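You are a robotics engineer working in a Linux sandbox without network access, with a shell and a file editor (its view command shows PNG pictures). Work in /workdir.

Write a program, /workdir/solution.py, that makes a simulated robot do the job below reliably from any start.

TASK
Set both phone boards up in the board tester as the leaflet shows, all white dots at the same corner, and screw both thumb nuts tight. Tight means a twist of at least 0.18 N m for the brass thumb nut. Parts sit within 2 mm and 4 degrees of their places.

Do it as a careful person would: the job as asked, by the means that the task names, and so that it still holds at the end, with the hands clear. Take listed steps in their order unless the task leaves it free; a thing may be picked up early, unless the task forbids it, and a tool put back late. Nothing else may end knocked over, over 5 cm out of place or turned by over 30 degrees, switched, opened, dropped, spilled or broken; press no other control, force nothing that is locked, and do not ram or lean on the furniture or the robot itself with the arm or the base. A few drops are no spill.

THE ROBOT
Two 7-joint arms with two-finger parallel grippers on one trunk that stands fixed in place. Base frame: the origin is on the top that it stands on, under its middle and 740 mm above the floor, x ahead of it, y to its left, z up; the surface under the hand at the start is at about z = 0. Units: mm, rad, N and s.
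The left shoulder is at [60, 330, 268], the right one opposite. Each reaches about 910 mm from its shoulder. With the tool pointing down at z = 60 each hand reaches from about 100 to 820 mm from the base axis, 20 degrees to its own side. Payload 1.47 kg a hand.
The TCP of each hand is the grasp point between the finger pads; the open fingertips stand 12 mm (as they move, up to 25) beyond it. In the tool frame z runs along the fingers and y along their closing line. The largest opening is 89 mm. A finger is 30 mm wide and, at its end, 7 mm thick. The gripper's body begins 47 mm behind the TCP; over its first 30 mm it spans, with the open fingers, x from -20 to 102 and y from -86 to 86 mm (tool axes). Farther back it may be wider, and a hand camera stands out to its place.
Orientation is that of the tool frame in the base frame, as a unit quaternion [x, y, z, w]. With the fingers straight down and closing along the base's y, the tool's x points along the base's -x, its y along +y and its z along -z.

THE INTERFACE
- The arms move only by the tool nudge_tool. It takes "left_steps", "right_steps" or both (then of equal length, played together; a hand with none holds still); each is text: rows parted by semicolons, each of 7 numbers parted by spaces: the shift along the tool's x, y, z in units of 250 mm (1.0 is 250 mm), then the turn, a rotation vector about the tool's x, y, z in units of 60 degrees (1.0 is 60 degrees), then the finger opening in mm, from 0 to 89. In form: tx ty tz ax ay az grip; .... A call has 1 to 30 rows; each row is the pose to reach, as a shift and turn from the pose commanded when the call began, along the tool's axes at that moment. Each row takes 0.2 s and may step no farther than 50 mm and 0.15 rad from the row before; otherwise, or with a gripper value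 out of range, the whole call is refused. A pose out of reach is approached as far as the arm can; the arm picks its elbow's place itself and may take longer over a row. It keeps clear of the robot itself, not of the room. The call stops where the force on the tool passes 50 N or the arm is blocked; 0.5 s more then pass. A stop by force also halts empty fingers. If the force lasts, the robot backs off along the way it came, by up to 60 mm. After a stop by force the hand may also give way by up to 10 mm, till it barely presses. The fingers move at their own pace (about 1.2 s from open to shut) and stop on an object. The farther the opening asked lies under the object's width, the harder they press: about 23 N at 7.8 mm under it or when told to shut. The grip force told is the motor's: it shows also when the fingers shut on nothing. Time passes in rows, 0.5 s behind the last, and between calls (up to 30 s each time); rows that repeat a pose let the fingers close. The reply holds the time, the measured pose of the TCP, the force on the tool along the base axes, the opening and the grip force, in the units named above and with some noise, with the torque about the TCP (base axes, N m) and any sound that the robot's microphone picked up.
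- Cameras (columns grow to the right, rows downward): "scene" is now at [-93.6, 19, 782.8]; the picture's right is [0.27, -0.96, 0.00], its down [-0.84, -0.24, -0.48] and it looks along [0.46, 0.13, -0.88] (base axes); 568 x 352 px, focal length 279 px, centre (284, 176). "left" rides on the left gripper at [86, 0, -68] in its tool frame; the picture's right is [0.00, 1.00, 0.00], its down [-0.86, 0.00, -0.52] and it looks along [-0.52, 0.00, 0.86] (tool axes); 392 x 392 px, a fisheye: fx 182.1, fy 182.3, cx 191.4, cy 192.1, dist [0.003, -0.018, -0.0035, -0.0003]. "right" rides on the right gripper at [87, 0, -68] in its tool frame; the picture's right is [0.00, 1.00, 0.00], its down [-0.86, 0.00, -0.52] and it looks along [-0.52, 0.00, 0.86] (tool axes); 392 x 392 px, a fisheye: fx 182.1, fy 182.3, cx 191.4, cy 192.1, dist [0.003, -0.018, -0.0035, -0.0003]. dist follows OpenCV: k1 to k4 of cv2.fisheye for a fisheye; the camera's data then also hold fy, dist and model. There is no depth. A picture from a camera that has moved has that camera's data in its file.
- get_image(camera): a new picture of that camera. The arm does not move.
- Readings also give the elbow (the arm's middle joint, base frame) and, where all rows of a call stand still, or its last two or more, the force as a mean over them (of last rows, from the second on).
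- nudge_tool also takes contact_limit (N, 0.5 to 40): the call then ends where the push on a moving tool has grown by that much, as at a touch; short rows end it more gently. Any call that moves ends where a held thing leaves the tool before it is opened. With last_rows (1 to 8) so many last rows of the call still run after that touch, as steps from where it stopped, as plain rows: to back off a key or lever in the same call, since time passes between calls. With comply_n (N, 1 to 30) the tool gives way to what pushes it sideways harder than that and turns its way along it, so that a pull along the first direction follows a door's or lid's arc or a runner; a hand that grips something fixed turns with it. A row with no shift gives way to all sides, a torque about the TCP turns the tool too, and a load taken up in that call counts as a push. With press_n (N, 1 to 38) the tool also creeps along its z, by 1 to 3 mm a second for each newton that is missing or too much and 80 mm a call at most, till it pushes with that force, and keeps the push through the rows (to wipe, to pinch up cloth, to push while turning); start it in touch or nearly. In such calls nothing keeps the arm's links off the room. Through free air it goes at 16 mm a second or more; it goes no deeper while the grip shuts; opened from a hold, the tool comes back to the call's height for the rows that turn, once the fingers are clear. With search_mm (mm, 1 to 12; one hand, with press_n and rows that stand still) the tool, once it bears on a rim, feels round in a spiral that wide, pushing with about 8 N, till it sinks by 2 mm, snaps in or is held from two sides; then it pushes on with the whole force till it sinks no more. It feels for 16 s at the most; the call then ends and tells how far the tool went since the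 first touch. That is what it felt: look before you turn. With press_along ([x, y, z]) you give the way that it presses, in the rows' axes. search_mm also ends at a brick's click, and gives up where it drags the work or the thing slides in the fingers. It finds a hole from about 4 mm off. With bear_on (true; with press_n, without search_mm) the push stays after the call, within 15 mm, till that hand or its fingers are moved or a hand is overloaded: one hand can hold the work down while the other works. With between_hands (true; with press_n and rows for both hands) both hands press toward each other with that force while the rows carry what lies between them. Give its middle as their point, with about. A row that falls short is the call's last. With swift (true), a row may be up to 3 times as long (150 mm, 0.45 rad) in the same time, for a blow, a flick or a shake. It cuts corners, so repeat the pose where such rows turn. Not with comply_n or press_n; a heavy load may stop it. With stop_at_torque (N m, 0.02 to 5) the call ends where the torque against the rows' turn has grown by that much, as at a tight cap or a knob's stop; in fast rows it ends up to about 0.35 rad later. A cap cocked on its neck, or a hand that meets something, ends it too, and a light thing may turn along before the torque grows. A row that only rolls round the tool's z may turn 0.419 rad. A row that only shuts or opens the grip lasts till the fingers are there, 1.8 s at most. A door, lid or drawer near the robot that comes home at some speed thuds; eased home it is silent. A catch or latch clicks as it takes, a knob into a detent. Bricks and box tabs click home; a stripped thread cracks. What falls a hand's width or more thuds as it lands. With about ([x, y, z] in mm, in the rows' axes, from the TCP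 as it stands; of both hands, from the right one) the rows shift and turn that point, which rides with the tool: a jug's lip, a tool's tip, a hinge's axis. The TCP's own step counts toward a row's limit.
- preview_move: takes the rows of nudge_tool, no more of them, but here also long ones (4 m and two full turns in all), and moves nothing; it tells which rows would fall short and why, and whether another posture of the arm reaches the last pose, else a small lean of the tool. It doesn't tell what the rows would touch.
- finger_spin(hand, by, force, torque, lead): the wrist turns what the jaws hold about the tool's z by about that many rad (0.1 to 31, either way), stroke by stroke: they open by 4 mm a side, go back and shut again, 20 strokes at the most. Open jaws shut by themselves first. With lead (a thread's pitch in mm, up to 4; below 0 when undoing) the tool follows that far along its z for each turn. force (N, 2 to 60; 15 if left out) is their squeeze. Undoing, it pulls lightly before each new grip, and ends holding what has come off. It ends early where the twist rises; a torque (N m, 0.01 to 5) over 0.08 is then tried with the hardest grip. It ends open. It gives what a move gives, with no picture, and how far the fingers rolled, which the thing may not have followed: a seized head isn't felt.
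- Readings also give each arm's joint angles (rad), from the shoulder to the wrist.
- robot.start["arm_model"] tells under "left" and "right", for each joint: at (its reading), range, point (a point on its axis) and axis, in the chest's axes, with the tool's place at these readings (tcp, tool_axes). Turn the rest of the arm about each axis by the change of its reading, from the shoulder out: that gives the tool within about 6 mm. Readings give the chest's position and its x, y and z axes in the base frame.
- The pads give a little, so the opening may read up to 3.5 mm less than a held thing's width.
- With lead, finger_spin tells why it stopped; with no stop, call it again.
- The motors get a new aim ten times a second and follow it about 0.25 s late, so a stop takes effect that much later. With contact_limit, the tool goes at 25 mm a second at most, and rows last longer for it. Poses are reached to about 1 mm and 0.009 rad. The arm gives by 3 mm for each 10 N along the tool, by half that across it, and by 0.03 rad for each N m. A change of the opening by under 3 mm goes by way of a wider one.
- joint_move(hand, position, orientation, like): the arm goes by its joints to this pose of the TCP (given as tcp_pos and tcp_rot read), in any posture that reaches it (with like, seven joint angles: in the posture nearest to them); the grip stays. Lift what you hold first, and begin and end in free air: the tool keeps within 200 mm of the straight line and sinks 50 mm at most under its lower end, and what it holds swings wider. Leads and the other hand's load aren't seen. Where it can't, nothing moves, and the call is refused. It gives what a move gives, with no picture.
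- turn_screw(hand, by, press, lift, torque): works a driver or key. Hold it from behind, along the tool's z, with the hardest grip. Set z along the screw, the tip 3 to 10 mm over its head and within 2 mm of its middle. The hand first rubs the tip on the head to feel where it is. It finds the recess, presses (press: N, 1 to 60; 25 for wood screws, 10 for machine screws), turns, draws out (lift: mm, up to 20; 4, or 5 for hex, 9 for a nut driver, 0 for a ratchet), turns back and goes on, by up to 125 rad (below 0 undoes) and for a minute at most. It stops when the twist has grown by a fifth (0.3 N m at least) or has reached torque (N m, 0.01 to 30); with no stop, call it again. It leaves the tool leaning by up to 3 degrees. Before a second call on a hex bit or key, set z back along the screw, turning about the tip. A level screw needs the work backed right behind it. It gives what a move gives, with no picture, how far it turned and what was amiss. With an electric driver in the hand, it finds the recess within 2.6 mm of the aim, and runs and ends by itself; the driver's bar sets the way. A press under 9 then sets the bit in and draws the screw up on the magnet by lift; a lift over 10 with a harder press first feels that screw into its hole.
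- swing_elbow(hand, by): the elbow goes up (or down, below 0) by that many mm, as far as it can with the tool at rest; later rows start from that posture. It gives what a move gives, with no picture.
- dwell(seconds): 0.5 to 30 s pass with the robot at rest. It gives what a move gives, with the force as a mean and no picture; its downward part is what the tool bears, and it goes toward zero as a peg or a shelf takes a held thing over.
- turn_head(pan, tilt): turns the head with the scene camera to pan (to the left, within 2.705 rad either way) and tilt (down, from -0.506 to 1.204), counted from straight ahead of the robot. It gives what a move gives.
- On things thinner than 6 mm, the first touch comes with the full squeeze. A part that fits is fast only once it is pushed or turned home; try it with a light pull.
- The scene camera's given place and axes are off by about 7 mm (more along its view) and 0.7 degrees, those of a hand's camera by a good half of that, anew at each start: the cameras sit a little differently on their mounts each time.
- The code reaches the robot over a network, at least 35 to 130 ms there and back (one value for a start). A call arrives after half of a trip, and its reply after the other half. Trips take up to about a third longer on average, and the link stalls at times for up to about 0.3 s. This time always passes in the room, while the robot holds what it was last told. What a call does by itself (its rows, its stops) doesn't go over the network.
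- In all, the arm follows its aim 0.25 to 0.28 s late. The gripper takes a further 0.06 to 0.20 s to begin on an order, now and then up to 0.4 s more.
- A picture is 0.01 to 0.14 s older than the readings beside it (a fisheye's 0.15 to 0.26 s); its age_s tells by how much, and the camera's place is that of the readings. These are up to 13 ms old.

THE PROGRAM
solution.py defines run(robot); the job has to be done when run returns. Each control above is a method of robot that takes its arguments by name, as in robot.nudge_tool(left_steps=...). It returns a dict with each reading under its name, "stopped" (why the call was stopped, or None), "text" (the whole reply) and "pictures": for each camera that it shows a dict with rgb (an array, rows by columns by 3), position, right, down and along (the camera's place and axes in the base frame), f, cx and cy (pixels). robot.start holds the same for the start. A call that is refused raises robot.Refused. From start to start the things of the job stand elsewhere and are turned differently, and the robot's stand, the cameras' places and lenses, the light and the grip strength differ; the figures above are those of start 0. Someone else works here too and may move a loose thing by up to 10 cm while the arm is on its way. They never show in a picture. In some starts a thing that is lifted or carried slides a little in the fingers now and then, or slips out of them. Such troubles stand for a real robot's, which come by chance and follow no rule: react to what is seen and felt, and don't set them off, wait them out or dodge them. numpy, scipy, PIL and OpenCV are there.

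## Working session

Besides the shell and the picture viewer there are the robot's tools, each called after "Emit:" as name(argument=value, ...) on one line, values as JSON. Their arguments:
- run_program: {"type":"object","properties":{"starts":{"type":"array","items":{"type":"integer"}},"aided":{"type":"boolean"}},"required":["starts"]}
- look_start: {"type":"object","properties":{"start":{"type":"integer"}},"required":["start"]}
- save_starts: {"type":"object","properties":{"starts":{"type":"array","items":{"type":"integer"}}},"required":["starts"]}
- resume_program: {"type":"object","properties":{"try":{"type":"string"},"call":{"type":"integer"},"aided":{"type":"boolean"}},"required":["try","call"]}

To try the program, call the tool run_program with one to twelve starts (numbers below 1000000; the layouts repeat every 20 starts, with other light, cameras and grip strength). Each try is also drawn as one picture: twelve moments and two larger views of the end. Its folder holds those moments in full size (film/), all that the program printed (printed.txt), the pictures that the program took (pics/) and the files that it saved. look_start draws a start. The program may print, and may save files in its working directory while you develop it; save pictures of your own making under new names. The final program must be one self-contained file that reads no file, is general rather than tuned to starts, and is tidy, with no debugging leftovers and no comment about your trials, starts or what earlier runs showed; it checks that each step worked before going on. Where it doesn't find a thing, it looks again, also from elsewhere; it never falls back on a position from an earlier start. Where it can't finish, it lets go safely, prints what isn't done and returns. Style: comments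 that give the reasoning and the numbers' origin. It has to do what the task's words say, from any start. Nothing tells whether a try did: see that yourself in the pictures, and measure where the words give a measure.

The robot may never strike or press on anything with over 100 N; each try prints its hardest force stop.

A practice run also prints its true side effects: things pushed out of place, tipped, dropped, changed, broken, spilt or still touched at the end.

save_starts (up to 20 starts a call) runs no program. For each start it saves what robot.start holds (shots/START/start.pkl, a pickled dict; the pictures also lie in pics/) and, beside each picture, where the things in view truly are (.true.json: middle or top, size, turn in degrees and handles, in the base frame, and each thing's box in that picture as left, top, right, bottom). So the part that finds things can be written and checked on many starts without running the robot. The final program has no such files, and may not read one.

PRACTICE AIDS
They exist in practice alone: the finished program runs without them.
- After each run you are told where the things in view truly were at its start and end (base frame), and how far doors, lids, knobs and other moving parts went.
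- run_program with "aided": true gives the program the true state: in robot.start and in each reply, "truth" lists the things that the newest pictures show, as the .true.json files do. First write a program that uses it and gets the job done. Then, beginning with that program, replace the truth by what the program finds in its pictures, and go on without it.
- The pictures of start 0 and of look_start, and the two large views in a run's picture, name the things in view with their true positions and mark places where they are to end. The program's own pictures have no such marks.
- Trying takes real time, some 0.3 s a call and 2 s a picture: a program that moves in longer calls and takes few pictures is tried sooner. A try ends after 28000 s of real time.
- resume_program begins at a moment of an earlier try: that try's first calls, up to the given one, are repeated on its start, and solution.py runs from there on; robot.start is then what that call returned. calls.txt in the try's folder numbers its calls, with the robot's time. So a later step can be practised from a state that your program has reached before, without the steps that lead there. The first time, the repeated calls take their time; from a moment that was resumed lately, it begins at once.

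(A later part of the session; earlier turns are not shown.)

```bash
cd /workdir && cat src/dev.py tmp/e4.py tmp/lib.py tmp/sv.py tmp/t7.py tmp/t8.py tmp/t2.py
```

```text
# ---- dev hooks
import pickle, time, os, traceback
np.set_printoptions(precision=2, suppress=True, linewidth=170)
DEV = dict(n=0, truth={}, t=0.0, t0=time.time(), robot=None)
def desc(T): return '[%.2f %.2f %.2f] yaw %.2f tilt %.1f' % (*T[:3, 3], np.degrees(yaw_of(T)), np.degrees(tilt_of(T)))
def tdesc(T):
    y, l = yaw_and_lean(T)
    return '[%.1f %.1f %.1f] yaw %.1f lean %s' % (*T[:3, 3], np.degrees(y), np.degrees(l[:2]).round(1))
def log(*a): print('%6.1f' % DEV['t'], *a, flush=True)
class Spy:
    def __init__(s, r): s.r = r; s.start = r.start; s.Refused = r.Refused; s.calls = 0
    def __getattr__(s, name):
        f = getattr(s.r, name)
        def g(**kw):
            rep = f(**kw); s.calls += 1
            DEV['t'] = rep.get('t', DEV['t'])
            if name == 'get_image' and rep.get('truth'): DEV['truth'] = rep['truth']
            if name in ('finger_spin', 'swing_elbow', 'joint_move'):
                log('#%d' % s.calls, name, kw, '\n      ' + ' | '.join(l for l in rep['text'].split('\n') if not l.startswith(('chest', 'head', 'right' if kw['hand'] == 'left' else 'left'))))
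            elif name == 'nudge_tool':
                extra = [l for l in rep['text'].split('\n') if not l.startswith(('chest', 'head', 'right', 'left', 't:'))]
                if extra and not (len(extra) == 1 and 'changed by as much' in extra[0]): log('#%d' % s.calls, 'TEXT', extra)
            elif name == 'preview_move' and 'every row' not in rep['text']:
                log('   preview:', rep['text'][:230].replace('\n', ' '))
            return rep
        return g
_look = Arm.look
def look(self):
    v = _look(self); DEV['n'] += 1; v.n = DEV['n']
    pickle.dump(dict(pic=v.lens, mount=self.mount, correction=self.correction, gap=self.gap, truth=DEV['truth']), open('v_%03d.pkl' % v.n, 'wb'))
    log('#%d' % self.robot.calls, 'look', v.n, self.side, tdesc(v.tool), 'j7 %.0f' % np.degrees(self.reading('joint angles')[6]), 'elbow z %.0f' % self.reading('elbow')[2])
    return v
Arm.look = look
_feel = Arm.feel
def feel(self, end, *a, **k):
    start = self.tool; r = _feel(self, end, *a, **k)
    log('#%d' % self.robot.calls, '  feel from', start[:3, 3] - end[:3, 3], 'TOUCH' if r else 'free', 'miss', self.tool[:3, 3] - end[:3, 3], 'rot', np.degrees(turn_of(self.tool @ inv(end))), 'z %.1f' % self.tool[2, 3], 'F', self.reading('wrist_force'), 'gap', self.gap)
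    return r
Arm.feel = feel
_approach = Arm.approach
def approach(self, end, *a):
    c = self.robot.calls; _approach(self, end, *a)
    log('#%d' % self.robot.calls, '  approach in %d calls' % (self.robot.calls - c), 'miss', self.tool[:3, 3] - end[:3, 3], 'rot', np.degrees(turn_of(self.tool @ inv(end))))
Arm.approach = approach
_grip = Arm.grip
def grip(self, o):
    _grip(self, o); log('  grip %.1f' % o, 'gap', self.gap, 'force', self.reading('finger_force'), 'F', self.reading('wrist_force'), 'z %.1f' % self.tool[2, 3])
Arm.grip = grip
def truth_of(shape, near):
    c = [t for t in DEV['truth'] or [] if shape.name in t['name']]
    if not c: return ''
    t = min(c, key=lambda t: norm(np.array(t['centre'][:2]) - near[:2, 3]))
    return 'TRUE %s yaw %s tilt %s z %s' % (t['centre'][:2], t['yaw'], t['tilt'], t['foot_top_z'])
_depth = [0]
def logged(name):
    f = globals()[name]
    def g(*a, **k):
        _depth[0] += 1
        try: r = f(*a, **k)
        finally: _depth[0] -= 1
        if _depth[0] == 0:
            sh = a[1] if isinstance(a[1], Shape) else NUT
            if isinstance(r, Fit):
                log('  ', name, sh.name, desc(r.where), 'q %.2f n %d' % (r.quality, r.count), truth_of(sh, r.where), ('corr %s %s' % (r.correction[:3, 3], np.degrees(turn_of(r.correction)))) if k.get('calibrate') else '')
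            elif name == 'spot':
                log('  ', name, sh.name, ['%.2f %s' % (sc, w[:2, 3]) for sc, w in r])
            elif name == 'fit_nut':
                log('  ', name, desc(r[0]), 'axis', r[0][:3, 2], 'misfit %.4f' % r[1], truth_of(NUT, r[0]))
        return r
    globals()[name] = g
for _n in ('fit_edges', 'measure', 'spot', 'fit_nut', 'measure_held'):
    if _n in globals(): logged(_n)
_setback = Setback.__init__
def setback(self, *a): _setback(self, *a); log('SETBACK', *a)
Setback.__init__ = setback
_run = run
def run(robot):
    spy = Spy(robot)
    try: (experiment if 'experiment' in globals() else _run)(spy)
    except Exception: print(traceback.format_exc())
    log('END real %.0f s, calls %d, looks %d' % (time.time() - DEV['t0'], spy.calls, DEV['n']))

def checkpoint(job, name):
    spy = job.arms[0].robot
    state = dict(job={k: v for k, v in job.__dict__.items() if k not in ('arms', 'arm', 'robot')},
                 arms=[{k: v for k, v in a.__dict__.items() if k not in ('robot', 'reply')} for a in job.arms],
                 arm=job.arms.index(job.arm))
    class P(pickle.Pickler):
        def persistent_id(s, o):
            if isinstance(o, Shape): return ('shape', o.name)
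            if isinstance(o, View): return ('view', o.__dict__)
    P(open('cp_%s.pkl' % name, 'wb')).dump(state)
    log('CHECKPOINT', name, 'call', spy.calls)
def restore(robot, path):
    class U(pickle.Unpickler):
        def persistent_load(s, p):
            if p[0] == 'shape': return next(x for x in STACK + [BASE, NUT] if x.name == p[1])
            v = View.__new__(View); v.__dict__.update(p[1]); return v
    state = U(open(path, 'rb')).load()
    job = Job.__new__(Job); job.__dict__.update(state['job']); job.arms = []; job.robot = robot
    for d in state['arms']:
        a = Arm.__new__(Arm); a.__dict__.update(d); a.robot = robot; a.reply = robot.start; job.arms.append(a)
    job.arm = job.arms[state['arm']]
    return job
def experiment(robot):
    job=Job(robot); job.locate_leaflet(); job.calibrate()
    for _ in range(8):
        if job.stacked==5: break
        try: job.stack_next()
        except Setback:
            if job.in_hand: raise
            job.arm.rise(); job.arm.grip(OPEN)
    a=job.arm
    for near in job.sightings(NUT):
        break
    v1=job.look_at(NUT,near); near=job.examine(v1,NUT,near)
    a.travel(tool_pose((*near[:2,3],80),yaw_of(a.tool))); v2=a.look()
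    where,m=fit_nut([v1,v2],apply(near,(0,0,10)))
    f=fit_edges([v1],NUT,level(where[:3,3],0),ANY_HEIGHT); f=fit_edges([v2],NUT,level(where[:3,3],0),ANY_HEIGHT); f=fit_edges([v1,v2],NUT,level(where[:3,3],0),ANY_HEIGHT)
    where=level(f.where[:3,3],yaw_of(a.tool))
    job.take(NUT,where,where@grips(NUT)[0][1])
    target=job.aim(level((48,0,46),min((0,np.pi),key=lambda y:abs(a.twist(job.tester@level((0,0,0),y)@FLIP)))))
    def rep(tag):
        log('      ',tag,'nut',desc(inv(job.tester)@a.tool@job.in_hand[1]),'tool',tdesc(a.tool),'F',a.reading('wrist_force'),'T',a.reading('wrist_torque'),'j7 %.0f'%np.degrees(a.reading('joint angles')[6]))
    a.approach(shifted(target,14*UP)); a.settle(target); rep('hover')
    a.feel(target); rep('feel')
    a.search(); rep('search')
    a.look(); log(truth_of(NUT,a.tool))
    for k in range(5):
        a.reply=robot.finger_spin(hand='left',by=(6.3 if k==0 else 25),lead=1.0,torque=0.3); rep('spin')
        v=a.view(robot.get_image(camera='left')['pictures']['left']); log([t for t in DEV['truth'] if 'nut' in t['name'] or 'base' in t['name']])
        if 'twist' in a.reply['text']: break
    a.opening=a.gap; a.rise(); a.look()
import pickle, json, sys, time, glob
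exec(open('/workdir/src/a_head.py').read()+open('/workdir/src/b_vision.py').read())
np.set_printoptions(precision=2,suppress=True,linewidth=170)
L=json.load(open('/workdir/tmp/layouts.json'))
MOUNT=np.eye(4); MOUNT[:3,:3]=np.array([[0,1,0],[-0.8567,0,-0.5157],[-0.5157,0,0.8567]]).T; MOUNT[:3,3]=[86,0,-68]
def mont(ims, cols):
    ims=list(ims); rows=[]
    while len(ims)%cols: ims.append(np.zeros_like(ims[0]))
    for i in range(0,len(ims),cols): rows.append(np.hstack(ims[i:i+cols]))
    return np.vstack(rows)
def desc(T): return '[%.2f %.2f %.2f] yaw %.2f tilt %.1f'%(*T[:3,3],np.degrees(yaw_of(T)),np.degrees(tilt_of(T)))
def loadv(run,n):
    d=pickle.load(open(glob.glob(f'/workdir/runs/{run}*/v_{n:03d}.pkl')[0],'rb'))
    v=View(d['pic'],d['mount'],d['correction'],d['gap']); v.truth=d.get('truth'); return v
def crop(v,c=None,half=100,size=640):
    c=np.array([191,170.]) if c is None else v.project(np.array(c,float))
    s=size/2/half; M=np.array([[s,0,size/2-c[0]*s],[0,s,size/2-c[1]*s]])
    return cv2.warpAffine(v.lens['rgb'][...,::-1].copy(),M,(size,size),flags=cv2.INTER_CUBIC)
from lib import *
# sv.py run half n1 n2 ...
run=sys.argv[1]; half=int(sys.argv[2]); ns=[int(a) for a in sys.argv[3:]]
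size=640 if len(ns)<=6 else 480
cv2.imwrite('/workdir/tmp/a.png',mont([crop(loadv(run,n),None,half,size) for n in ns],min(len(ns),3 if len(ns)<=6 else 4)))
from lib import *
from t2 import overlay
import lib
def variants(sh):
    yield 'thin',sh
    yield 'far',Shape(sh.name,sh.colour,sh.outline,sh.top,sh.edges,sh.patches,sh.seat,thin=False)
    e=sh.edges.copy(); e[:,5]=0
    yield 'top',Shape(sh.name,sh.colour,sh.outline,sh.top,e,sh.patches,sh.seat,thin=False)
ims=[]
for sh,pre,w0,tool,looks in ((SIGNAL,12,level((489.3,-82.9,17),rad(-100.85)),None,(13,14,15)),(LOGIC,24,level((418.65,-69.1,17),rad(-101)),None,(25,26,27))):
    for name,m in variants(sh):
        v=loadv('010',pre); f=fit_edges([v],m,w0,ANY_HEIGHT); print(name,'pre',desc(f.where),f.quality,f.count)
        # held from the logged grasp
        miss={12:((0.59,0.09,-0.4),(0.22,-0.27,0.3)),24:((-0.35,0.48,0.18),(0.15,-0.18,0))}[pre]
        old={12:level((489.31,-82.89,16.99),rad(-100.85)),24:level((418.65,-69.08,16.91),rad(-101.03))}[pre]
        t=old@tool_pose((0,0,-2),np.pi)@pose((0,0,-fingertip(26)))
        t=pose(t[:3,3]+miss[0],rad(miss[1]))@pose(turn=turn_of(t))
        held=inv(t)@f.where
        for n in looks:
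            v=loadv('010',n); e=v.tool@held
            tr=[x for x in v.truth if sh.name in x['name']][0]['centre']
            for sp in ((5,2,2,.005,.02,.02),(5,2,.05,.005,.005,.02)):
                g=fit_edges([v],m,e,sp); print('   ',n,desc(inv(e)@g.where),'q %.2f n %d'%(g.quality,g.count),g.where[:2,3],tr)
            if n==looks[0]: ims.append(overlay(v,m,g.where))
for name,m in variants(SIGNAL):
    for n in (16,17):
        v=loadv('010',n); s=fit_edges([v],LOCATING,level((255.8,22.7,20),rad(84.8)),FLAT).where
        g=fit_edges([v],m,s@pose((0,0,6)),FLAT); print(name,n,desc(s),desc(inv(s)@g.where),g.quality)
cv2.imwrite('tmp/a.png',mont(ims,3))
from lib import *
def load(run,name):
    d=pickle.load(open(f'runs/{run}/v_{name}.pkl','rb')); return View(d['pic'],MOUNT,np.eye(4),89),d
def draw(v,w,half=30,size=300):
    c=v.project(apply(w,[0,0,9.])); s=size/2/half
    M=np.array([[s,0,size/2-c[0]*s],[0,s,size/2-c[1]*s]])
    im=cv2.warpAffine(v.image.clip(0,255).astype(np.uint8)[...,::-1].copy(),M,(size,size),flags=cv2.INTER_CUBIC)
    for r,z,col in ((13,15,(255,0,255)),(13,6,(255,255,0)),(7,0,(0,0,255)),(3.2,15,(255,0,255))):
        p=v.project(apply(w,np.c_[disc(0,0,r,32),np.full(32,z)]))@M[:,:2].T+M[:,2]
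        cv2.polylines(im,[np.round(p).astype(np.int32)],True,col,1)
    return im
if __name__=='__main__':
  ims=[]
  for run,lay,n in (('006_start17','17','nut0'),('006_start17','17','nut1'),('006_start5','5','nut1')):
    vs=[load(run,f'{n}_{k}')[0] for k in range(5)]
    print(run,n,[k for k in L[lay].items() if 'nut' in k[0]])
    for v in vs: print('   cam',v.camera[:3,3],'yaw %.0f'%np.degrees(yaw_and_lean(v.tool)[0]))
    ts=[np.array(t[:3]) for k,t in L[lay].items() if 'nut' in k]
    near=min(ts,key=lambda t:norm(t[:2]-np.mean([v.camera[:2,3] for v in vs],0)))
    for sel in ((0,1,2,3,4),(0,1),(0,2),(0,3),(1,2),(0,1,2)):
        t0=time.time(); w,m=fit_nut([vs[i] for i in sel],near+(3,-3,0)); print(sel,'head',apply(w,[0,0,10.5]),'axis',w[:3,2],'tilt %.0f'%np.degrees(tilt_of(w)),'misfit %.4f'%m,'%.1f s'%(time.time()-t0))
        if len(sel)==5: ims+=[draw(v,w) for v in vs]
  cv2.imwrite('tmp/a.png',mont(ims,5))
from lib import *
def load(run,name): return pickle.load(open(f'{run}/v_{name}.pkl','rb'))
def overlay(v,sh,w,scale=4,size=(640,480)):
    pts,seen,across,clear=find_edges(v,sh,w,1.5)
    px=v.project(apply(w,pts)); c=v.project(apply(w,[0,0,sh.top]))
    allp=v.project(apply(w,sh.edges[:,:3])); ext=np.abs(allp-c).max(0)
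    scale=min(size[0]/2/(ext[0]+8),size[1]/2/(ext[1]+8))
    M=np.array([[scale,0,size[0]/2-c[0]*scale],[0,scale,size[1]/2-c[1]*scale]])
    im=cv2.warpAffine(v.image.clip(0,255).astype(np.uint8)[...,::-1].copy(),M,size,flags=cv2.INTER_CUBIC)
    for p,s,a,cl in zip(px,seen,across,clear):
        ok=cl and abs((p-s)@a)<0.7
        cv2.circle(im,tuple(np.round(M@[*p,1]).astype(int)),1,(0,255,255) if ok else (255,0,255),-1)
    return im
if __name__=='__main__':
    run='runs/004_start0'
    V={n:[View(load(run,f'{n}_{k}')['pic'],MOUNT,np.eye(4),89) for k in range(5)] for n in ['base','press','loc','pin','logic','sig']}
    for v in V['base']: print('tool',desc(v.tool@FLIP))
    t0=time.time()
    f=fit_edges(V['base'],BASE,level((257,23,0),rad(86)),FLAT,(8,5,3,2,1.5,1.5),calibrate=True)
    print(desc(f.where),f.quality,f.count,f.correction[:3,3],np.degrees(turn_of(f.correction)),time.time()-t0)
    C=f.correction
    ims=[]
    for n,sh in [('base',BASE),('loc',LOCATING),('pin',PIN),('press',PRESSURE),('sig',SIGNAL),('logic',LOGIC)]:
        tr=L['0'][sh.name]
        for k,v in enumerate(V[n]):
            v.correct(C); t0=time.time()
            sp=spot(v,sh,(tr[0]-120,tr[0]+120,tr[1]-120,tr[1]+120),20,lambda P:True)
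            t1=time.time()
            if not sp: print(n,k,'none'); continue
            f=measure(v,sh,sp[0][1])
            print(n,k,'spot %.2f'%sp[0][0],desc(sp[0][1]),'|',desc(f.where),'q %.2f n %d'%(f.quality,f.count),'dot %.2f %.2f'%(dot_contrast(v,sh,f.where),dot_contrast(v,sh,f.where@level((0,0,0),np.pi))) if sh.dot else '',tr,'%.1f %.1f'%(t1-t0,time.time()-t1))
            if k==0: ims.append(overlay(v,sh,f.where))
    cv2.imwrite('tmp/a.png',mont(ims,3))
```

```bash
cd /workdir && cut -c1-260 runs/012_start0/printed.txt | grep -v "TEXT" | sed -n 1,200p
```

```text
   0.0    spot tester base ['0.86 [250.  22.]', '0.34 [583. 535.]', '0.30 [ 580. -236.]', '0.28 [ 517. -116.]']
   0.0    spot tester base ['0.85 [256.  16.]', '0.32 [610. 535.]', '0.29 [ 526. -140.]', '0.24 [544.  64.]']
  15.2 #8 look 1 left [219.2 18.1 200.2] yaw 44.5 lean [-0.2  9.8] j7 102 elbow z 550
  15.2    spot tester base ['0.86 [260.  26.]']
  15.2    measure tester base [260.09 25.06 -2.59] yaw 84.63 tilt 0.0 q 1.00 n 124 TRUE [256.0, 22.0] yaw 85.0 tilt 0 z [0.0, 58.0] 
  18.3 #13 look 2 left [230.1 19.8 101.1] yaw 46.4 lean [0.2 9.6] j7 111 elbow z 561
  23.4 #18 look 3 left [230.7 33.7 99.8] yaw -56.6 lean [0.3 9.7] j7 -3 elbow z 562
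  28.5 #23 look 4 left [311.3 20.8 100.0] yaw -159.7 lean [-0.1 10. ] j7 -122 elbow z 558
  28.5    fit_edges tester base [256.93 22.31 -0.00] yaw 84.60 tilt 0.0 q 0.99 n 493 TRUE [256.0, 22.0] yaw 85.0 tilt 0 z [0.0, 58.0] corr [-1.02  3.57  0.08] [-0.2   0.16  0.03]
  28.5    spot locating plate ['0.81 [364. 289.]', '0.23 [ 553. -122.]', '0.12 [550.  31.]', '0.11 [427. -44.]']
  28.5    spot locating plate ['0.68 [373. 277.]', '0.17 [610. 460.]', '0.15 [550.  -8.]', '0.13 [424. -74.]']
  34.0 #31 look 5 left [369.3 324.8 99.6] yaw -100.1 lean [ 0.2 -0. ] j7 -91 elbow z 558
  34.0    spot locating plate ['0.87 [370. 287.]', '0.12 [248. 401.]', '0.11 [476. 347.]', '0.11 [302. 175.]']
  34.0    measure locating plate [370.07 288.39 17.34] yaw -102.74 tilt 0.0 q 1.00 n 120 TRUE [370.0, 289.0] yaw -103.0 tilt 0 z [17.0, 26.0] 
  42.3 #40 look 6 left [363.1 253.5 99.8] yaw 77.3 lean [ 0.  -0.2] j7 85 elbow z 562
  42.3    spot locating plate ['0.88 [370.07 290.39]', '0.11 [482.07 366.39]', '0.10 [266.07 172.39]', '0.10 [454.07 204.39]']
  42.3    measure locating plate [369.94 288.84 17.02] yaw -102.79 tilt 0.0 q 0.93 n 112 TRUE [370.0, 289.0] yaw -103.0 tilt 0 z [17.0, 26.0] 
  44.4   grip 66.0 gap 65.9 force 0.1 F [0.7, -0.9, -0.2] z 99.5
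  48.7 #49   approach in 4 calls miss [-0.74 -0.34 -0.16] rot [-0.09 -0.07  0.12]
  51.2 #50   feel from [-0.74 -0.34 13.84] free miss [0.86 0.56 0.44] rot [ 0.27  0.21 -0.04] z 41.1 F [0.4, -0.4, -0.8] gap 65.9
  52.9   grip 44.0 gap 52.2 force 22.6 F [-0.4, 0.3, 0.0] z 41.1
  61.9 #57 look 7 left [258.8 58.0 100.5] yaw -95.5 lean [0.4 0. ] j7 -45 elbow z 563
  61.9    measure_held locating plate [259.60 59.43 76.38] yaw 84.36 tilt 0.1 q 0.96 n 81 TRUE [259.0, 60.0] yaw 84.0 tilt 0 z [76.0, 86.0] 
  61.9    fit_edges tester base [256.94 22.14 0.13] yaw 84.58 tilt 0.0 q 0.96 n 68 TRUE [256.0, 22.0] yaw 85.0 tilt 0 z [0.0, 58.0] 
  66.4 #62   approach in 4 calls miss [-0.11  0.15 -0.23] rot [-0.29 -0.15  0.22]
  68.0 #63   feel from [ 0.    0.   42.77] TOUCH miss [ 0.3   0.3  39.17] rot [-0.  0. -0.] z 80.4 F [0.8, 0.9, -1.1] gap 52.2
  73.3 #65   feel from [0.   0.   2.67] TOUCH miss [ 0.1  -0.2   2.67] rot [-0.  0.  0.] z 43.9 F [0.3, -0.8, -0.8] gap 52.2
  74.8   grip 62.0 gap 62.3 force 0.0 F [-0.5, 0.3, 0.0] z 43.8
  77.5   grip 89.0 gap 88.7 force 0.2 F [-0.2, 0.6, 1.3] z 100.4
  79.8 #73 look 8 left [261.2 57.2 99.6] yaw -95.1 lean [ 0.  -0.1] j7 -45 elbow z 565
  79.8    fit_edges tester base [257.06 21.91 -0.09] yaw 84.60 tilt 0.0 q 0.98 n 122 TRUE [256.0, 22.0] yaw 85.0 tilt 0 z [0.0, 58.0] 
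  79.8    fit_edges locating plate [257.04 21.55 19.91] yaw 85.02 tilt 0.0 q 0.93 n 111 TRUE [257.0, 22.0] yaw 85.0 tilt 0 z [20.0, 29.0] 
  79.8    fit_edges locating plate [257.04 21.55 19.91] yaw 85.02 tilt 0.0 q 0.93 n 111 TRUE [257.0, 22.0] yaw 85.0 tilt 0 z [20.0, 29.0] 
  79.8    fit_edges locating plate [257.04 21.55 19.91] yaw 85.02 tilt 0.0 q 0.93 n 111 TRUE [257.0, 22.0] yaw 85.0 tilt 0 z [20.0, 29.0] 
  79.8 OFF locating plate [-0.36 -0.01 20.00] yaw 0.42 tilt 0.0 q 0.93
  79.8    spot signal board ['0.52 [480. -80.]', '0.26 [630. 574.]', '0.24 [350. 364.]', '0.23 [ 542. -152.]']
  79.8    spot signal board ['0.44 [488. -90.]', '0.24 [642. 556.]', '0.23 [494. 320.]', '0.23 [426. 336.]']
  91.8 #82 look 9 left [467.4 -132.6 101.3] yaw 74.9 lean [-0.1 -0.6] j7 122 elbow z 478
  91.8    spot signal board ['0.64 [490. -84.]', '0.29 [ 528. -208.]', '0.26 [ 554. -140.]', '0.21 [ 370. -206.]']
  91.8    measure signal board [489.05 -82.62 17.49] yaw -100.84 tilt 0.0 q 1.00 n 103 TRUE [489.0, -83.0] yaw -101.0 tilt 0 z [17.0, 20.0] 
  94.2   grip 40.0 gap 40.6 force 0.0 F [-0.2, -0.5, 0.3] z 101.0
  98.7 #91   approach in 4 calls miss [0.05 0.12 0.29] rot [ 0.09  0.07 -0.03]
 101.3 #92   feel from [ 0.05  0.12 14.29] free miss [ 0.25 -0.28 -0.41] rot [ 0.09  0.07 -0.03] z 40.4 F [-0.1, -0.1, 0.4] gap 40.6
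 103.0   grip 18.0 gap 26.2 force 22.7 F [0.0, 0.0, 0.5] z 40.7
 111.9 #99 look 10 left [260.2 56.8 99.5] yaw -95.2 lean [-0.   0.2] j7 -45 elbow z 566
 111.9    measure_held signal board [260.88 56.66 76.33] yaw 84.52 tilt 1.2 q 1.00 n 49 TRUE [260.0, 57.0] yaw 85.0 tilt 0 z [76.0, 79.0] 
 111.9    fit_edges tester base [257.15 22.28 0.17] yaw 84.56 tilt 0.0 q 0.97 n 97 TRUE [256.0, 22.0] yaw 85.0 tilt 0 z [0.0, 58.0] 
 111.9    fit_edges locating plate [257.18 21.94 20.17] yaw 85.01 tilt 0.0 q 0.93 n 88 TRUE [257.0, 22.0] yaw 85.0 tilt 0 z [20.0, 29.0] 
 117.1 #104   approach in 4 calls miss [ 0.13 -0.01  0.31] rot [-0.09  0.26 -0.02]
 118.8 #105   feel from [ 0.13 -0.01  8.31] TOUCH miss [ 0.03 -0.01  2.41] rot [-0.03 -0.31  0.14] z 51.8 F [0.4, 0.5, -0.6] gap 26.2
 120.0   grip 36.0 gap 35.9 force 0.1 F [0.2, -0.1, -1.1] z 51.8
 122.9   grip 89.0 gap 88.8 force 0.1 F [-0.4, 0.4, -0.1] z 100.4
 125.2 #113 look 11 left [260.5 56.8 99.8] yaw -95.2 lean [-0.4 -0.4] j7 -45 elbow z 566
 125.2    fit_edges tester base [256.88 22.11 -0.18] yaw 84.54 tilt 0.0 q 0.97 n 120 TRUE [256.0, 22.0] yaw 85.0 tilt 0 z [0.0, 58.0] 
 125.2    fit_edges locating plate [256.90 21.51 19.82] yaw 84.99 tilt 0.0 q 0.93 n 112 TRUE [256.0, 22.0] yaw 85.0 tilt 0 z [20.0, 29.0] 
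 125.2    fit_edges signal board [257.06 21.25 25.82] yaw 85.03 tilt 0.0 q 0.99 n 92 TRUE [257.0, 22.0] yaw 85.0 tilt 0 z [26.0, 29.0] 
 125.2    fit_edges signal board [257.06 21.25 25.82] yaw 85.03 tilt 0.0 q 0.99 n 92 TRUE [257.0, 22.0] yaw 85.0 tilt 0 z [26.0, 29.0] 
 125.2    fit_edges signal board [257.06 21.25 25.82] yaw 85.03 tilt 0.0 q 0.99 n 92 TRUE [257.0, 22.0] yaw 85.0 tilt 0 z [26.0, 29.0] 
 125.2 OFF signal board [-0.24 -0.18 26.00] yaw 0.04 tilt 0.0 q 0.99
 125.2    spot pin plate ['0.82 [448. 268.]', '0.12 [94. 85.]']
 125.2    spot pin plate ['0.68 [451. 253.]']
 130.6 #121 look 12 left [457.4 301.3 99.5] yaw -104.2 lean [0.1 0.1] j7 -100 elbow z 561
 130.6    spot pin plate ['0.82 [454. 270.]', '0.11 [396. 150.]', '0.11 [346. 390.]', '0.11 [562. 386.]']
 130.6    measure pin plate [453.09 269.34 17.11] yaw -102.83 tilt 0.0 q 0.97 n 111 TRUE [453.0, 270.0] yaw -103.0 tilt 0 z [17.0, 26.0] 
 139.1 #130 look 13 left [446.0 234.8 99.6] yaw 77.2 lean [ 0.  -0.1] j7 91 elbow z 563
 139.1    spot pin plate ['0.74 [453.09 269.34]', '0.11 [337.09 217.34]', '0.11 [507.09 385.34]', '0.10 [505.09 153.34]']
 139.1    measure pin plate [452.82 269.97 16.76] yaw -102.78 tilt 0.0 q 0.99 n 113 TRUE [453.0, 270.0] yaw -103.0 tilt 0 z [17.0, 26.0] 
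 140.9   grip 58.0 gap 57.5 force 0.0 F [-0.6, -0.1, 0.1] z 99.6
 145.2 #139   approach in 4 calls miss [ 0.48  0.03 -0.68] rot [-0.07  0.09 -0.05]
 147.6 #140   feel from [ 0.48  0.03 13.32] free miss [ 0.18 -0.47 -0.48] rot [-0.07  0.09 -0.05] z 41.1 F [-0.1, -0.1, 0.1] gap 57.5
 149.4   grip 36.0 gap 44.0 force 22.3 F [-0.5, -1.0, -0.2] z 41.3
 158.6 #147 look 14 left [259.8 56.9 100.2] yaw -95.3 lean [-0.  -0.2] j7 -41 elbow z 564
 158.6    measure_held pin plate [260.33 57.38 75.66] yaw 84.86 tilt 0.1 q 0.96 n 75 TRUE [260.0, 58.0] yaw 85.0 tilt 0 z [76.0, 85.0] 
 158.6    fit_edges tester base [257.08 22.08 0.10] yaw 84.58 tilt 0.0 q 0.99 n 94 TRUE [256.0, 22.0] yaw 85.0 tilt 0 z [0.0, 58.0] 
 163.1 #152   approach in 4 calls miss [ 0.27 -0.24 -0.63] rot [ 0.08  0.04 -0.13]
 164.7 #153   feel from [ 0.    0.   33.37] TOUCH miss [-0.3   0.7  29.87] rot [ 0. -0.  0.] z 80.5 F [0.3, 0.9, -0.1] gap 44.0
 169.4 #155   feel from [0.   0.   2.77] TOUCH miss [0.1  0.   2.77] rot [-0.  0. -0.] z 53.4 F [0.1, -0.1, 0.7] gap 44.0
 170.4   grip 54.0 gap 54.0 force 0.2 F [0.4, 0.0, 0.5] z 53.3
 173.2   grip 89.0 gap 89.1 force 0.1 F [-0.5, 0.5, 0.0] z 100.4
 175.4 #163 look 15 left [261.0 56.2 99.2] yaw -95.2 lean [ 0.1 -0.1] j7 -42 elbow z 564
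 175.4    fit_edges tester base [257.02 22.16 0.00] yaw 84.55 tilt 0.0 q 0.98 n 121 TRUE [256.0, 22.0] yaw 85.0 tilt 0 z [0.0, 58.0] 
 175.4    fit_edges pin plate [257.30 21.62 29.00] yaw 84.77 tilt 0.0 q 0.92 n 105 TRUE [257.0, 22.0] yaw 85.0 tilt 0 z [29.0, 38.0] 
 175.4    fit_edges pin plate [257.30 21.62 29.00] yaw 84.77 tilt 0.0 q 0.92 n 105 TRUE [257.0, 22.0] yaw 85.0 tilt 0 z [29.0, 38.0] 
 175.4    fit_edges pin plate [257.45 23.94 29.00] yaw 84.72 tilt 0.0 q 0.74 n 84 TRUE [257.0, 22.0] yaw 85.0 tilt 0 z [29.0, 38.0] 
 175.4 OFF pin plate [-0.51 -0.33 29.00] yaw 0.22 tilt 0.0 q 0.92
 175.4    spot logic board ['0.46 [410. -66.]']
 175.4    spot logic board ['0.29 [418. -76.]']
 185.6 #171 look 16 left [416.3 -11.8 100.0] yaw -97.7 lean [-0.5 -0.2] j7 -55 elbow z 539
 185.6    spot logic board ['0.59 [418. -70.]']
 185.6    measure logic board [418.31 -69.47 17.45] yaw -100.77 tilt 0.0 q 0.99 n 106 TRUE [418.0, -69.0] yaw -101.0 tilt 0 z [17.0, 20.0] 
 187.9   grip 40.0 gap 40.5 force 0.1 F [-0.6, 0.7, -0.1] z 99.8
 192.2 #180   approach in 4 calls miss [0.29 0.27 0.83] rot [ 0.   0.  -0.1]
 194.8 #181   feel from [ 0.29  0.27 14.83] free miss [-0.61 -0.53 -0.47] rot [ 0.   0.  -0.1] z 40.3 F [1.2, 0.6, 0.0] gap 40.5
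 198.9   grip 18.0 gap 26.1 force 22.1 F [-0.3, -0.4, -0.3] z 40.1
 208.1 #191 look 17 left [254.2 -13.5 100.3] yaw 84.5 lean [-0.1  0.1] j7 146 elbow z 562
 208.1    measure_held logic board [256.25 5.35 84.03] yaw 84.23 tilt 6.0 q 0.77 n 50 TRUE [253.0, -14.0] yaw 84.0 tilt 0 z [77.0, 80.0] 
 208.1    fit_edges tester base [256.78 22.21 0.32] yaw 84.63 tilt 0.0 q 1.00 n 92 TRUE [256.0, 22.0] yaw 85.0 tilt 0 z [0.0, 58.0] 
 208.1    fit_edges pin plate [256.87 21.96 29.32] yaw 84.73 tilt 0.0 q 0.95 n 62 TRUE [257.0, 22.0] yaw 85.0 tilt 0 z [29.0, 38.0] 
 214.4 #196   approach in 4 calls miss [ 0.46 -0.92  6.86] rot [-0.13  0.28 -0.01]
 215.4 #197   feel from [ 0.46 -0.92 14.86] TOUCH miss [ 0.16 -1.12 15.26] rot [ 0.1  -0.14 -0.02] z 64.8 F [-0.3, 1.7, 3.7] gap 26.1
 220.6   grip 36.0 gap 35.9 force 0.1 F [-0.6, 0.1, 0.6] z 63.7
 223.3   grip 89.0 gap 88.9 force 0.1 F [0.4, 0.0, 0.0] z 100.1
 231.1 #211 look 18 left [260.3 57.2 100.2] yaw -95.2 lean [-0.1 -0.2] j7 -33 elbow z 563
 231.1    fit_edges tester base [256.97 22.21 0.09] yaw 84.55 tilt 0.0 q 0.95 n 118 TRUE [256.0, 22.0] yaw 85.0 tilt 0 z [0.0, 58.0] 
 231.1    fit_edges pin plate [256.66 22.50 29.10] yaw 84.63 tilt 0.0 q 0.85 n 97 TRUE [256.0, 23.0] yaw 85.0 tilt 0 z [29.0, 38.0] 
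 231.1    fit_edges logic board [256.56 20.17 35.10] yaw 84.91 tilt 0.0 q 0.31 n 30 TRUE [256.0, 5.0] yaw 84.0 tilt 22 z [35.0, 61.0] 
 231.1    fit_edges logic board [256.54 20.08 35.10] yaw 84.83 tilt 0.0 q 0.32 n 31 TRUE [256.0, 5.0] yaw 84.0 tilt 22 z [35.0, 61.0] 
 231.1    fit_edges logic board [257.11 25.01 35.10] yaw 84.41 tilt 0.0 q 0.54 n 52 TRUE [256.0, 5.0] yaw 84.0 tilt 22 z [35.0, 61.0] 
 231.1 OFF logic board [2.54 -0.21 35.00] yaw -0.22 tilt 0.0 q 0.54
 233.3   grip 4.0 gap 3.5 force 0.1 F [0.2, 0.4, -0.8] z 99.8
 238.2 #217   approach in 4 calls miss [0.49 0.39 0.79] rot [-0.16  0.01 -0.09]
 239.2 #218   feel from [ 0.49  0.39 10.79] TOUCH miss [ 0.19  0.49 10.49] rot [-0.16  0.01 -0.09] z 71.6 F [0.2, 1.4, 0.2] gap 0.1
 242.3 coaxed tips z 47.2 [-0.4, 3.4, 3.7]
 245.3   grip 89.0 gap 88.9 force 0.1 F [0.2, 0.2, -0.1] z 99.3
 247.5 #226 look 19 left [260.3 57.3 100.2] yaw -95.6 lean [0. 0.] j7 -34 elbow z 562
 247.5    fit_edges tester base [256.89 22.11 -0.10] yaw 84.61 tilt 0.0 q 0.96 n 119 TRUE [256.0, 22.0] yaw 85.0 tilt 0 z [0.0, 58.0] 
 247.5    fit_edges pin plate [256.57 21.68 28.90] yaw 84.62 tilt 0.0 q 0.89 n 102 TRUE [256.0, 22.0] yaw 85.0 tilt 0 z [29.0, 38.0] 
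 247.5    fit_edges logic board [256.60 21.46 34.90] yaw 84.85 tilt 0.0 q 0.46 n 45 TRUE [255.0, 1.0] yaw 84.0 tilt 23 z [35.0, 62.0] 
 247.5    fit_edges logic board [255.93 16.34 34.90] yaw 84.91 tilt 0.0 q 0.45 n 44 TRUE [255.0, 1.0] yaw 84.0 tilt 23 z [35.0, 62.0] 
 247.5    fit_edges logic board [257.40 27.27 34.90] yaw 85.47 tilt 0.0 q 0.64 n 62 TRUE [255.0, 1.0] yaw 84.0 tilt 23 z [35.0, 62.0] 
 247.5 OFF logic board [5.64 -0.30 35.00] yaw 0.85 tilt 0.0 q 0.64
 249.7   grip 4.0 gap 4.3 force 0.1 F [-0.2, 0.1, 0.4] z 99.9
 254.4 #232   approach in 4 calls miss [ 0.   -0.57  0.38] rot [-0.16  0.01 -0.09]
 255.8 #233   feel from [ 0.   -0.57 10.38] TOUCH miss [ 0.1  -0.17  6.98] rot [-0.16  0.01 -0.09] z 67.9 F [-0.9, 0.0, 0.2] gap 0.1
 259.7 coaxed tips z 43.8 [-0.2, 1.3, 2.4]
 262.9   grip 89.0 gap 88.4 force 0.1 F [-0.2, -0.1, -0.8] z 98.8
 265.1 #241 look 20 left [260.2 57.1 100.4] yaw -95.5 lean [-0.   0.1] j7 -35 elbow z 566
 265.1    fit_edges tester base [257.00 22.11 -0.03] yaw 84.58 tilt 0.0 q 0.98 n 121 TRUE [256.0, 22.0] yaw 85.0 tilt 0 z [0.0, 58.0] 
 265.1    fit_edges pin plate [256.66 21.68 28.97] yaw 84.60 tilt 0.0 q 0.83 n 95 TRUE [256.0, 22.0] yaw 85.0 tilt 0 z [29.0, 38.0] 
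 265.1    fit_edges logic board [256.90 21.26 34.97] yaw 85.70 tilt 0.0 q 0.52 n 50 TRUE [254.0, -5.0] yaw 85.0 tilt 26 z [35.0, 65.0] 
 265.1    fit_edges logic board [256.59 21.26 34.97] yaw 86.41 tilt 0.0 q 0.47 n 46 TRUE [254.0, -5.0] yaw 85.0 tilt 26 z [35.0, 65.0] 
 265.1    fit_edges logic board [257.30 24.82 34.97] yaw 85.20 tilt 0.0 q 0.51 n 49 TRUE [254.0, -5.0] yaw 85.0 tilt 26 z [35.0, 65.0] 
 265.1 OFF logic board [-0.40 -0.28 35.00] yaw 1.10 tilt 0.0 q 0.52
 265.1 SETBACK the logic board is not in its place
 266.2   grip 89.0 gap 88.4 force 0.1 F [-0.2, 0.4, -0.4] z 99.9
 268.4 #250 look 21 left [262.5 75.2 100.3] yaw -95.5 lean [-0.1  0.1] j7 -35 elbow z 562
 268.4    spot logic board ['0.69 [254.85  -5.98]']
 268.4    measure logic board [253.10 -8.83 37.05] yaw 81.65 tilt 0.0 q 0.57 n 61 TRUE [254.0, -5.0] yaw 85.0 tilt 26 z [35.0, 65.0] 
 268.4    spot logic board ['0.68 [254.85  -5.98]']
 268.4    measure logic board [254.91 -5.97 49.21] yaw 85.00 tilt 26.4 q 0.95 n 83 TRUE [254.0, -5.0] yaw 85.0 tilt 26 z [35.0, 65.0] 
 272.7 #258 look 22 left [260.4 53.6 100.6] yaw -94.6 lean [-1.1 26. ] j7 -58 elbow z 543
 272.7    spot logic board ['0.70 [254.91  -5.97]']
 272.7    measure logic board [254.81 -5.54 49.68] yaw 84.94 tilt 25.5 q 1.00 n 97 TRUE [254.0, -5.0] yaw 85.0 tilt 26 z [35.0, 65.0] 
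 276.4 #267 look 23 left [260.4 56.6 100.3] yaw -95.4 lean [0.2 0.2] j7 -34 elbow z 564
 276.4    fit_edges tester base [257.00 22.03 0.47] yaw 84.58 tilt 0.0 q 0.98 n 121 TRUE [256.0, 22.0] yaw 85.0 tilt 0 z [0.0, 58.0] 
 276.4    fit_edges pin plate [256.69 21.62 29.47] yaw 84.56 tilt 0.0 q 0.84 n 96 TRUE [256.0, 22.0] yaw 85.0 tilt 0 z [29.0, 38.0] 
 276.4    fit_edges logic board [256.92 21.37 35.47] yaw 85.61 tilt 0.0 q 0.54 n 52 TRUE [254.0, -5.0] yaw 85.0 tilt 26 z [35.0, 65.0] 
 276.4    fit_edges logic board [256.96 21.37 35.47] yaw 85.51 tilt 0.0 q 0.55 n 53 TRUE [254.0, -5.0] yaw 85.0 tilt 26 z [35.0, 65.0] 
 276.4    fit_edges logic board [256.45 24.54 35.47] yaw 87.13 tilt 0.0 q 0.46 n 45 TRUE [254.0, -5.0] yaw 85.0 tilt 26 z [35.0, 65.0] 
 276.4 OFF logic board [-0.22 -0.30 35.00] yaw 0.95 tilt 0.0 q 0.55
 278.6   grip 4.0 gap 3.2 force 0.2 F [0.1, 0.2, 0.5] z 99.9
 283.2 #273   approach in 4 calls miss [0.54 0.53 0.71] rot [-0.07  0.25  0.03]
 284.8 #274   feel from [ 0.54  0.53 10.71] TOUCH miss [ 0.24 -0.17  7.31] rot [-0.16  0.17  0.03] z 68.8 F [-0.5, 0.0, 0.8] gap 1.9
 287.1 coaxed tips z 43.2 [-0.1, 0.2, 3.1]
 290.3   grip 89.0 gap 89.0 force 0.0 F [-0.4, 1.1, -0.5] z 99.0
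 292.6 #282 look 24 left [260.0 56.5 100.4] yaw -95.5 lean [ 0.2 -0.2] j7 -35 elbow z 564
 292.6    fit_edges tester base [256.92 21.95 0.05] yaw 84.60 tilt 0.0 q 0.96 n 119 TRUE [256.0, 22.0] yaw 85.0 tilt 0 z [0.0, 58.0] 
 292.6    fit_edges pin plate [256.56 21.64 29.05] yaw 84.63 tilt 0.0 q 0.84 n 96 TRUE [256.0, 22.0] yaw 85.0 tilt 0 z [29.0, 38.0] 
 292.6    fit_edges logic board [257.51 21.11 35.05] yaw 87.26 tilt 0.0 q 0.54 n 52 TRUE [254.0, -5.0] yaw 85.0 tilt 26 z [35.0, 65.0] 
 292.6    fit_edges logic board [256.76 21.11 35.05] yaw 85.38 tilt 0.0 q 0.59 n 57 TRUE [254.0, -5.0] yaw 85.0 tilt 26 z [35.0, 65.0] 
 292.6    fit_edges logic board [257.13 24.44 35.05] yaw 85.21 tilt 0.0 q 0.68 n 66 TRUE [254.0, -5.0] yaw 85.0 tilt 26 z [35.0, 65.0] 
 292.6 OFF logic board [2.84 -0.31 35.00] yaw 0.58 tilt 0.0 q 0.68
 294.8   grip 4.0 gap 4.5 force 0.2 F [0.1, 0.1, 0.0] z 100.0
 299.4 #288   approach in 4 calls miss [ 0.57  0.06 -0.57] rot [0.01 0.16 0.  ]
 300.8 #289   feel from [0.57 0.06 9.43] TOUCH miss [ 0.67 -0.44  6.63] rot [-0.08  0.08  0.  ] z 67.7 F [0.4, 0.4, 0.5] gap 4.5
 303.8 coaxed tips z 42.8 [1.2, 0.3, 2.9]
 304.8 SETBACK the left arm stopped: stopped in row 3 (left hand): the held thing left the tool; the commanded pose is now the measured one
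 308.0   grip 89.0 gap 88.7 force 0.1 F [0.3, -0.7, -0.5] z 98.6
 310.8 #301 look 25 left [259.5 52.4 100.2] yaw -94.5 lean [ 0.8 25.1] j7 -62 elbow z 551
 310.8    spot logic board ['0.68 [252.81  -9.54]']
 310.8    measure logic board [253.16 -8.44 50.64] yaw 84.38 tilt 27.8 q 0.97 n 94 TRUE [253.0, -7.0] yaw 84.0 tilt 27 z [35.0, 67.0] 
 314.9 #310 look 26 left [260.7 57.8 101.1] yaw -95.4 lean [-0.1  0.2] j7 -37 elbow z 564
 314.9    fit_edges tester base [257.13 22.22 0.10] yaw 84.59 tilt 0.0 q 0.99 n 123 TRUE [256.0, 22.0] yaw 85.0 tilt 0 z [0.0, 58.0] 
 314.9    fit_edges pin plate [256.71 21.67 29.10] yaw 84.57 tilt 0.0 q 0.77 n 88 TRUE [256.0, 22.0] yaw 85.0 tilt 0 z [29.0, 38.0] 
 314.9    fit_edges logic board [256.20 22.08 35.10] yaw 87.07 tilt 0.0 q 0.38 n 37 TRUE [253.0, -7.0] yaw 84.0 tilt 27 z [35.0, 67.0] 
 314.9    fit_edges logic board [256.58 18.24 35.10] yaw 85.99 tilt 0.0 q 0.49 n 48 TRUE [253.0, -7.0] yaw 84.0 tilt 27 z [35.0, 67.0] 
 314.9    fit_edges logic board [257.39 24.01 35.10] yaw 84.65 tilt 0.0 q 0.73 n 71 TRUE [253.0, -7.0] yaw 84.0 tilt 27 z [35.0, 67.0] 
 314.9 OFF logic board [2.40 -0.46 35.00] yaw 0.08 tilt 0.0 q 0.73
 317.1   grip 4.0 gap 2.9 force 0.0 F [0.8, -0.2, -0.1] z 100.9
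 322.0 #316   approach in 4 calls miss [-0.09  0.09 -0.81] rot [-0.15  0.17 -0.08]
 323.6 #317   feel from [-0.09  0.09  9.19] TOUCH miss [-0.29 -0.11  5.29] rot [-0.15  0.17 -0.08] z 66.4 F [0.7, 0.6, 0.7] gap 2.8
 326.4 coaxed tips z 41.4 [-0.1, 2.8, 3.8]
 329.6   grip 89.0 gap 89.0 force 0.1 F [0.5, -0.6, -0.1] z 99.6
 331.9 #325 look 27 left [261.3 56.3 100.1] yaw -95.4 lean [-0.3 -0.4] j7 -38 elbow z 564
 331.9    fit_edges tester base [256.98 22.41 0.53] yaw 84.60 tilt 0.0 q 0.95 n 118 TRUE [256.0, 22.0] yaw 85.0 tilt 0 z [0.0, 58.0] 
 331.9    fit_edges pin plate [256.66 21.95 29.53] yaw 84.54 tilt 0.0 q 0.89 n 102 TRUE [256.0, 22.0] yaw 85.0 tilt 0 z [29.0, 38.0] 
 331.9    fit_edges logic board [255.92 22.67 35.53] yaw 83.25 tilt 0.0 q 0.43 n 42 TRUE [252.0, 2.0] yaw 85.0 tilt 23 z [35.0, 62.0] 
 331.9    fit_edges logic board [255.23 16.91 35.53] yaw 83.25 tilt 0.0 q 0.43 n 42 TRUE [252.0, 2.0] yaw 85.0 tilt 23 z [35.0, 62.0] 
 331.9    fit_edges logic board [255.97 22.80 35.53] yaw 83.34 tilt 0.0 q 0.37 n 36 TRUE [252.0, 2.0] yaw 85.0 tilt 23 z [35.0, 62.0] 
 331.9 OFF logic board [0.65 0.81 35.00] yaw -1.29 tilt 0.0 q 0.43
 335.1 #333 look 28 left [257.8 50.5 100.8] yaw -95.0 lean [ 1.2 27.6] j7 -69 elbow z 550
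 335.1    spot logic board ['0.66 [253.16  -0.44]']
 335.1    measure logic board [253.03 1.08 49.11] yaw 85.63 tilt 24.9 q 0.98 n 95 TRUE [252.0, 2.0] yaw 85.0 tilt 23 z [35.0, 62.0] 
 338.0   grip 40.0 gap 40.4 force 0.1 F [-0.5, 0.0, -0.2] z 100.5
 342.2 #342   approach in 4 calls miss [-0.2   0.49 -0.16] rot [0.31 0.04 0.21]
 344.8 #343   feel from [-0.2   0.49 13.84] free miss [-0.2  -0.81  0.24] rot [-0.35 -0.11  0.18] z 70.5 F [0.0, 0.8, -0.5] gap 40.4
 349.8   grip 18.0 gap 19.1 force 3.9 F [1.0, 6.8, 12.0] z 72.2
 349.8 SETBACK the fingers did not close on the logic board
 350.8 SETBACK the left arm stopped: stopped in row 2 (left hand): the held thing left the tool; the commanded pose is now the measured one
Traceback (most recent call last):
```

```bash
cd /workdir && python3 tmp/sv.py 012_start0 130 14 15 16 17 18 19
```

```text
(no output)
```

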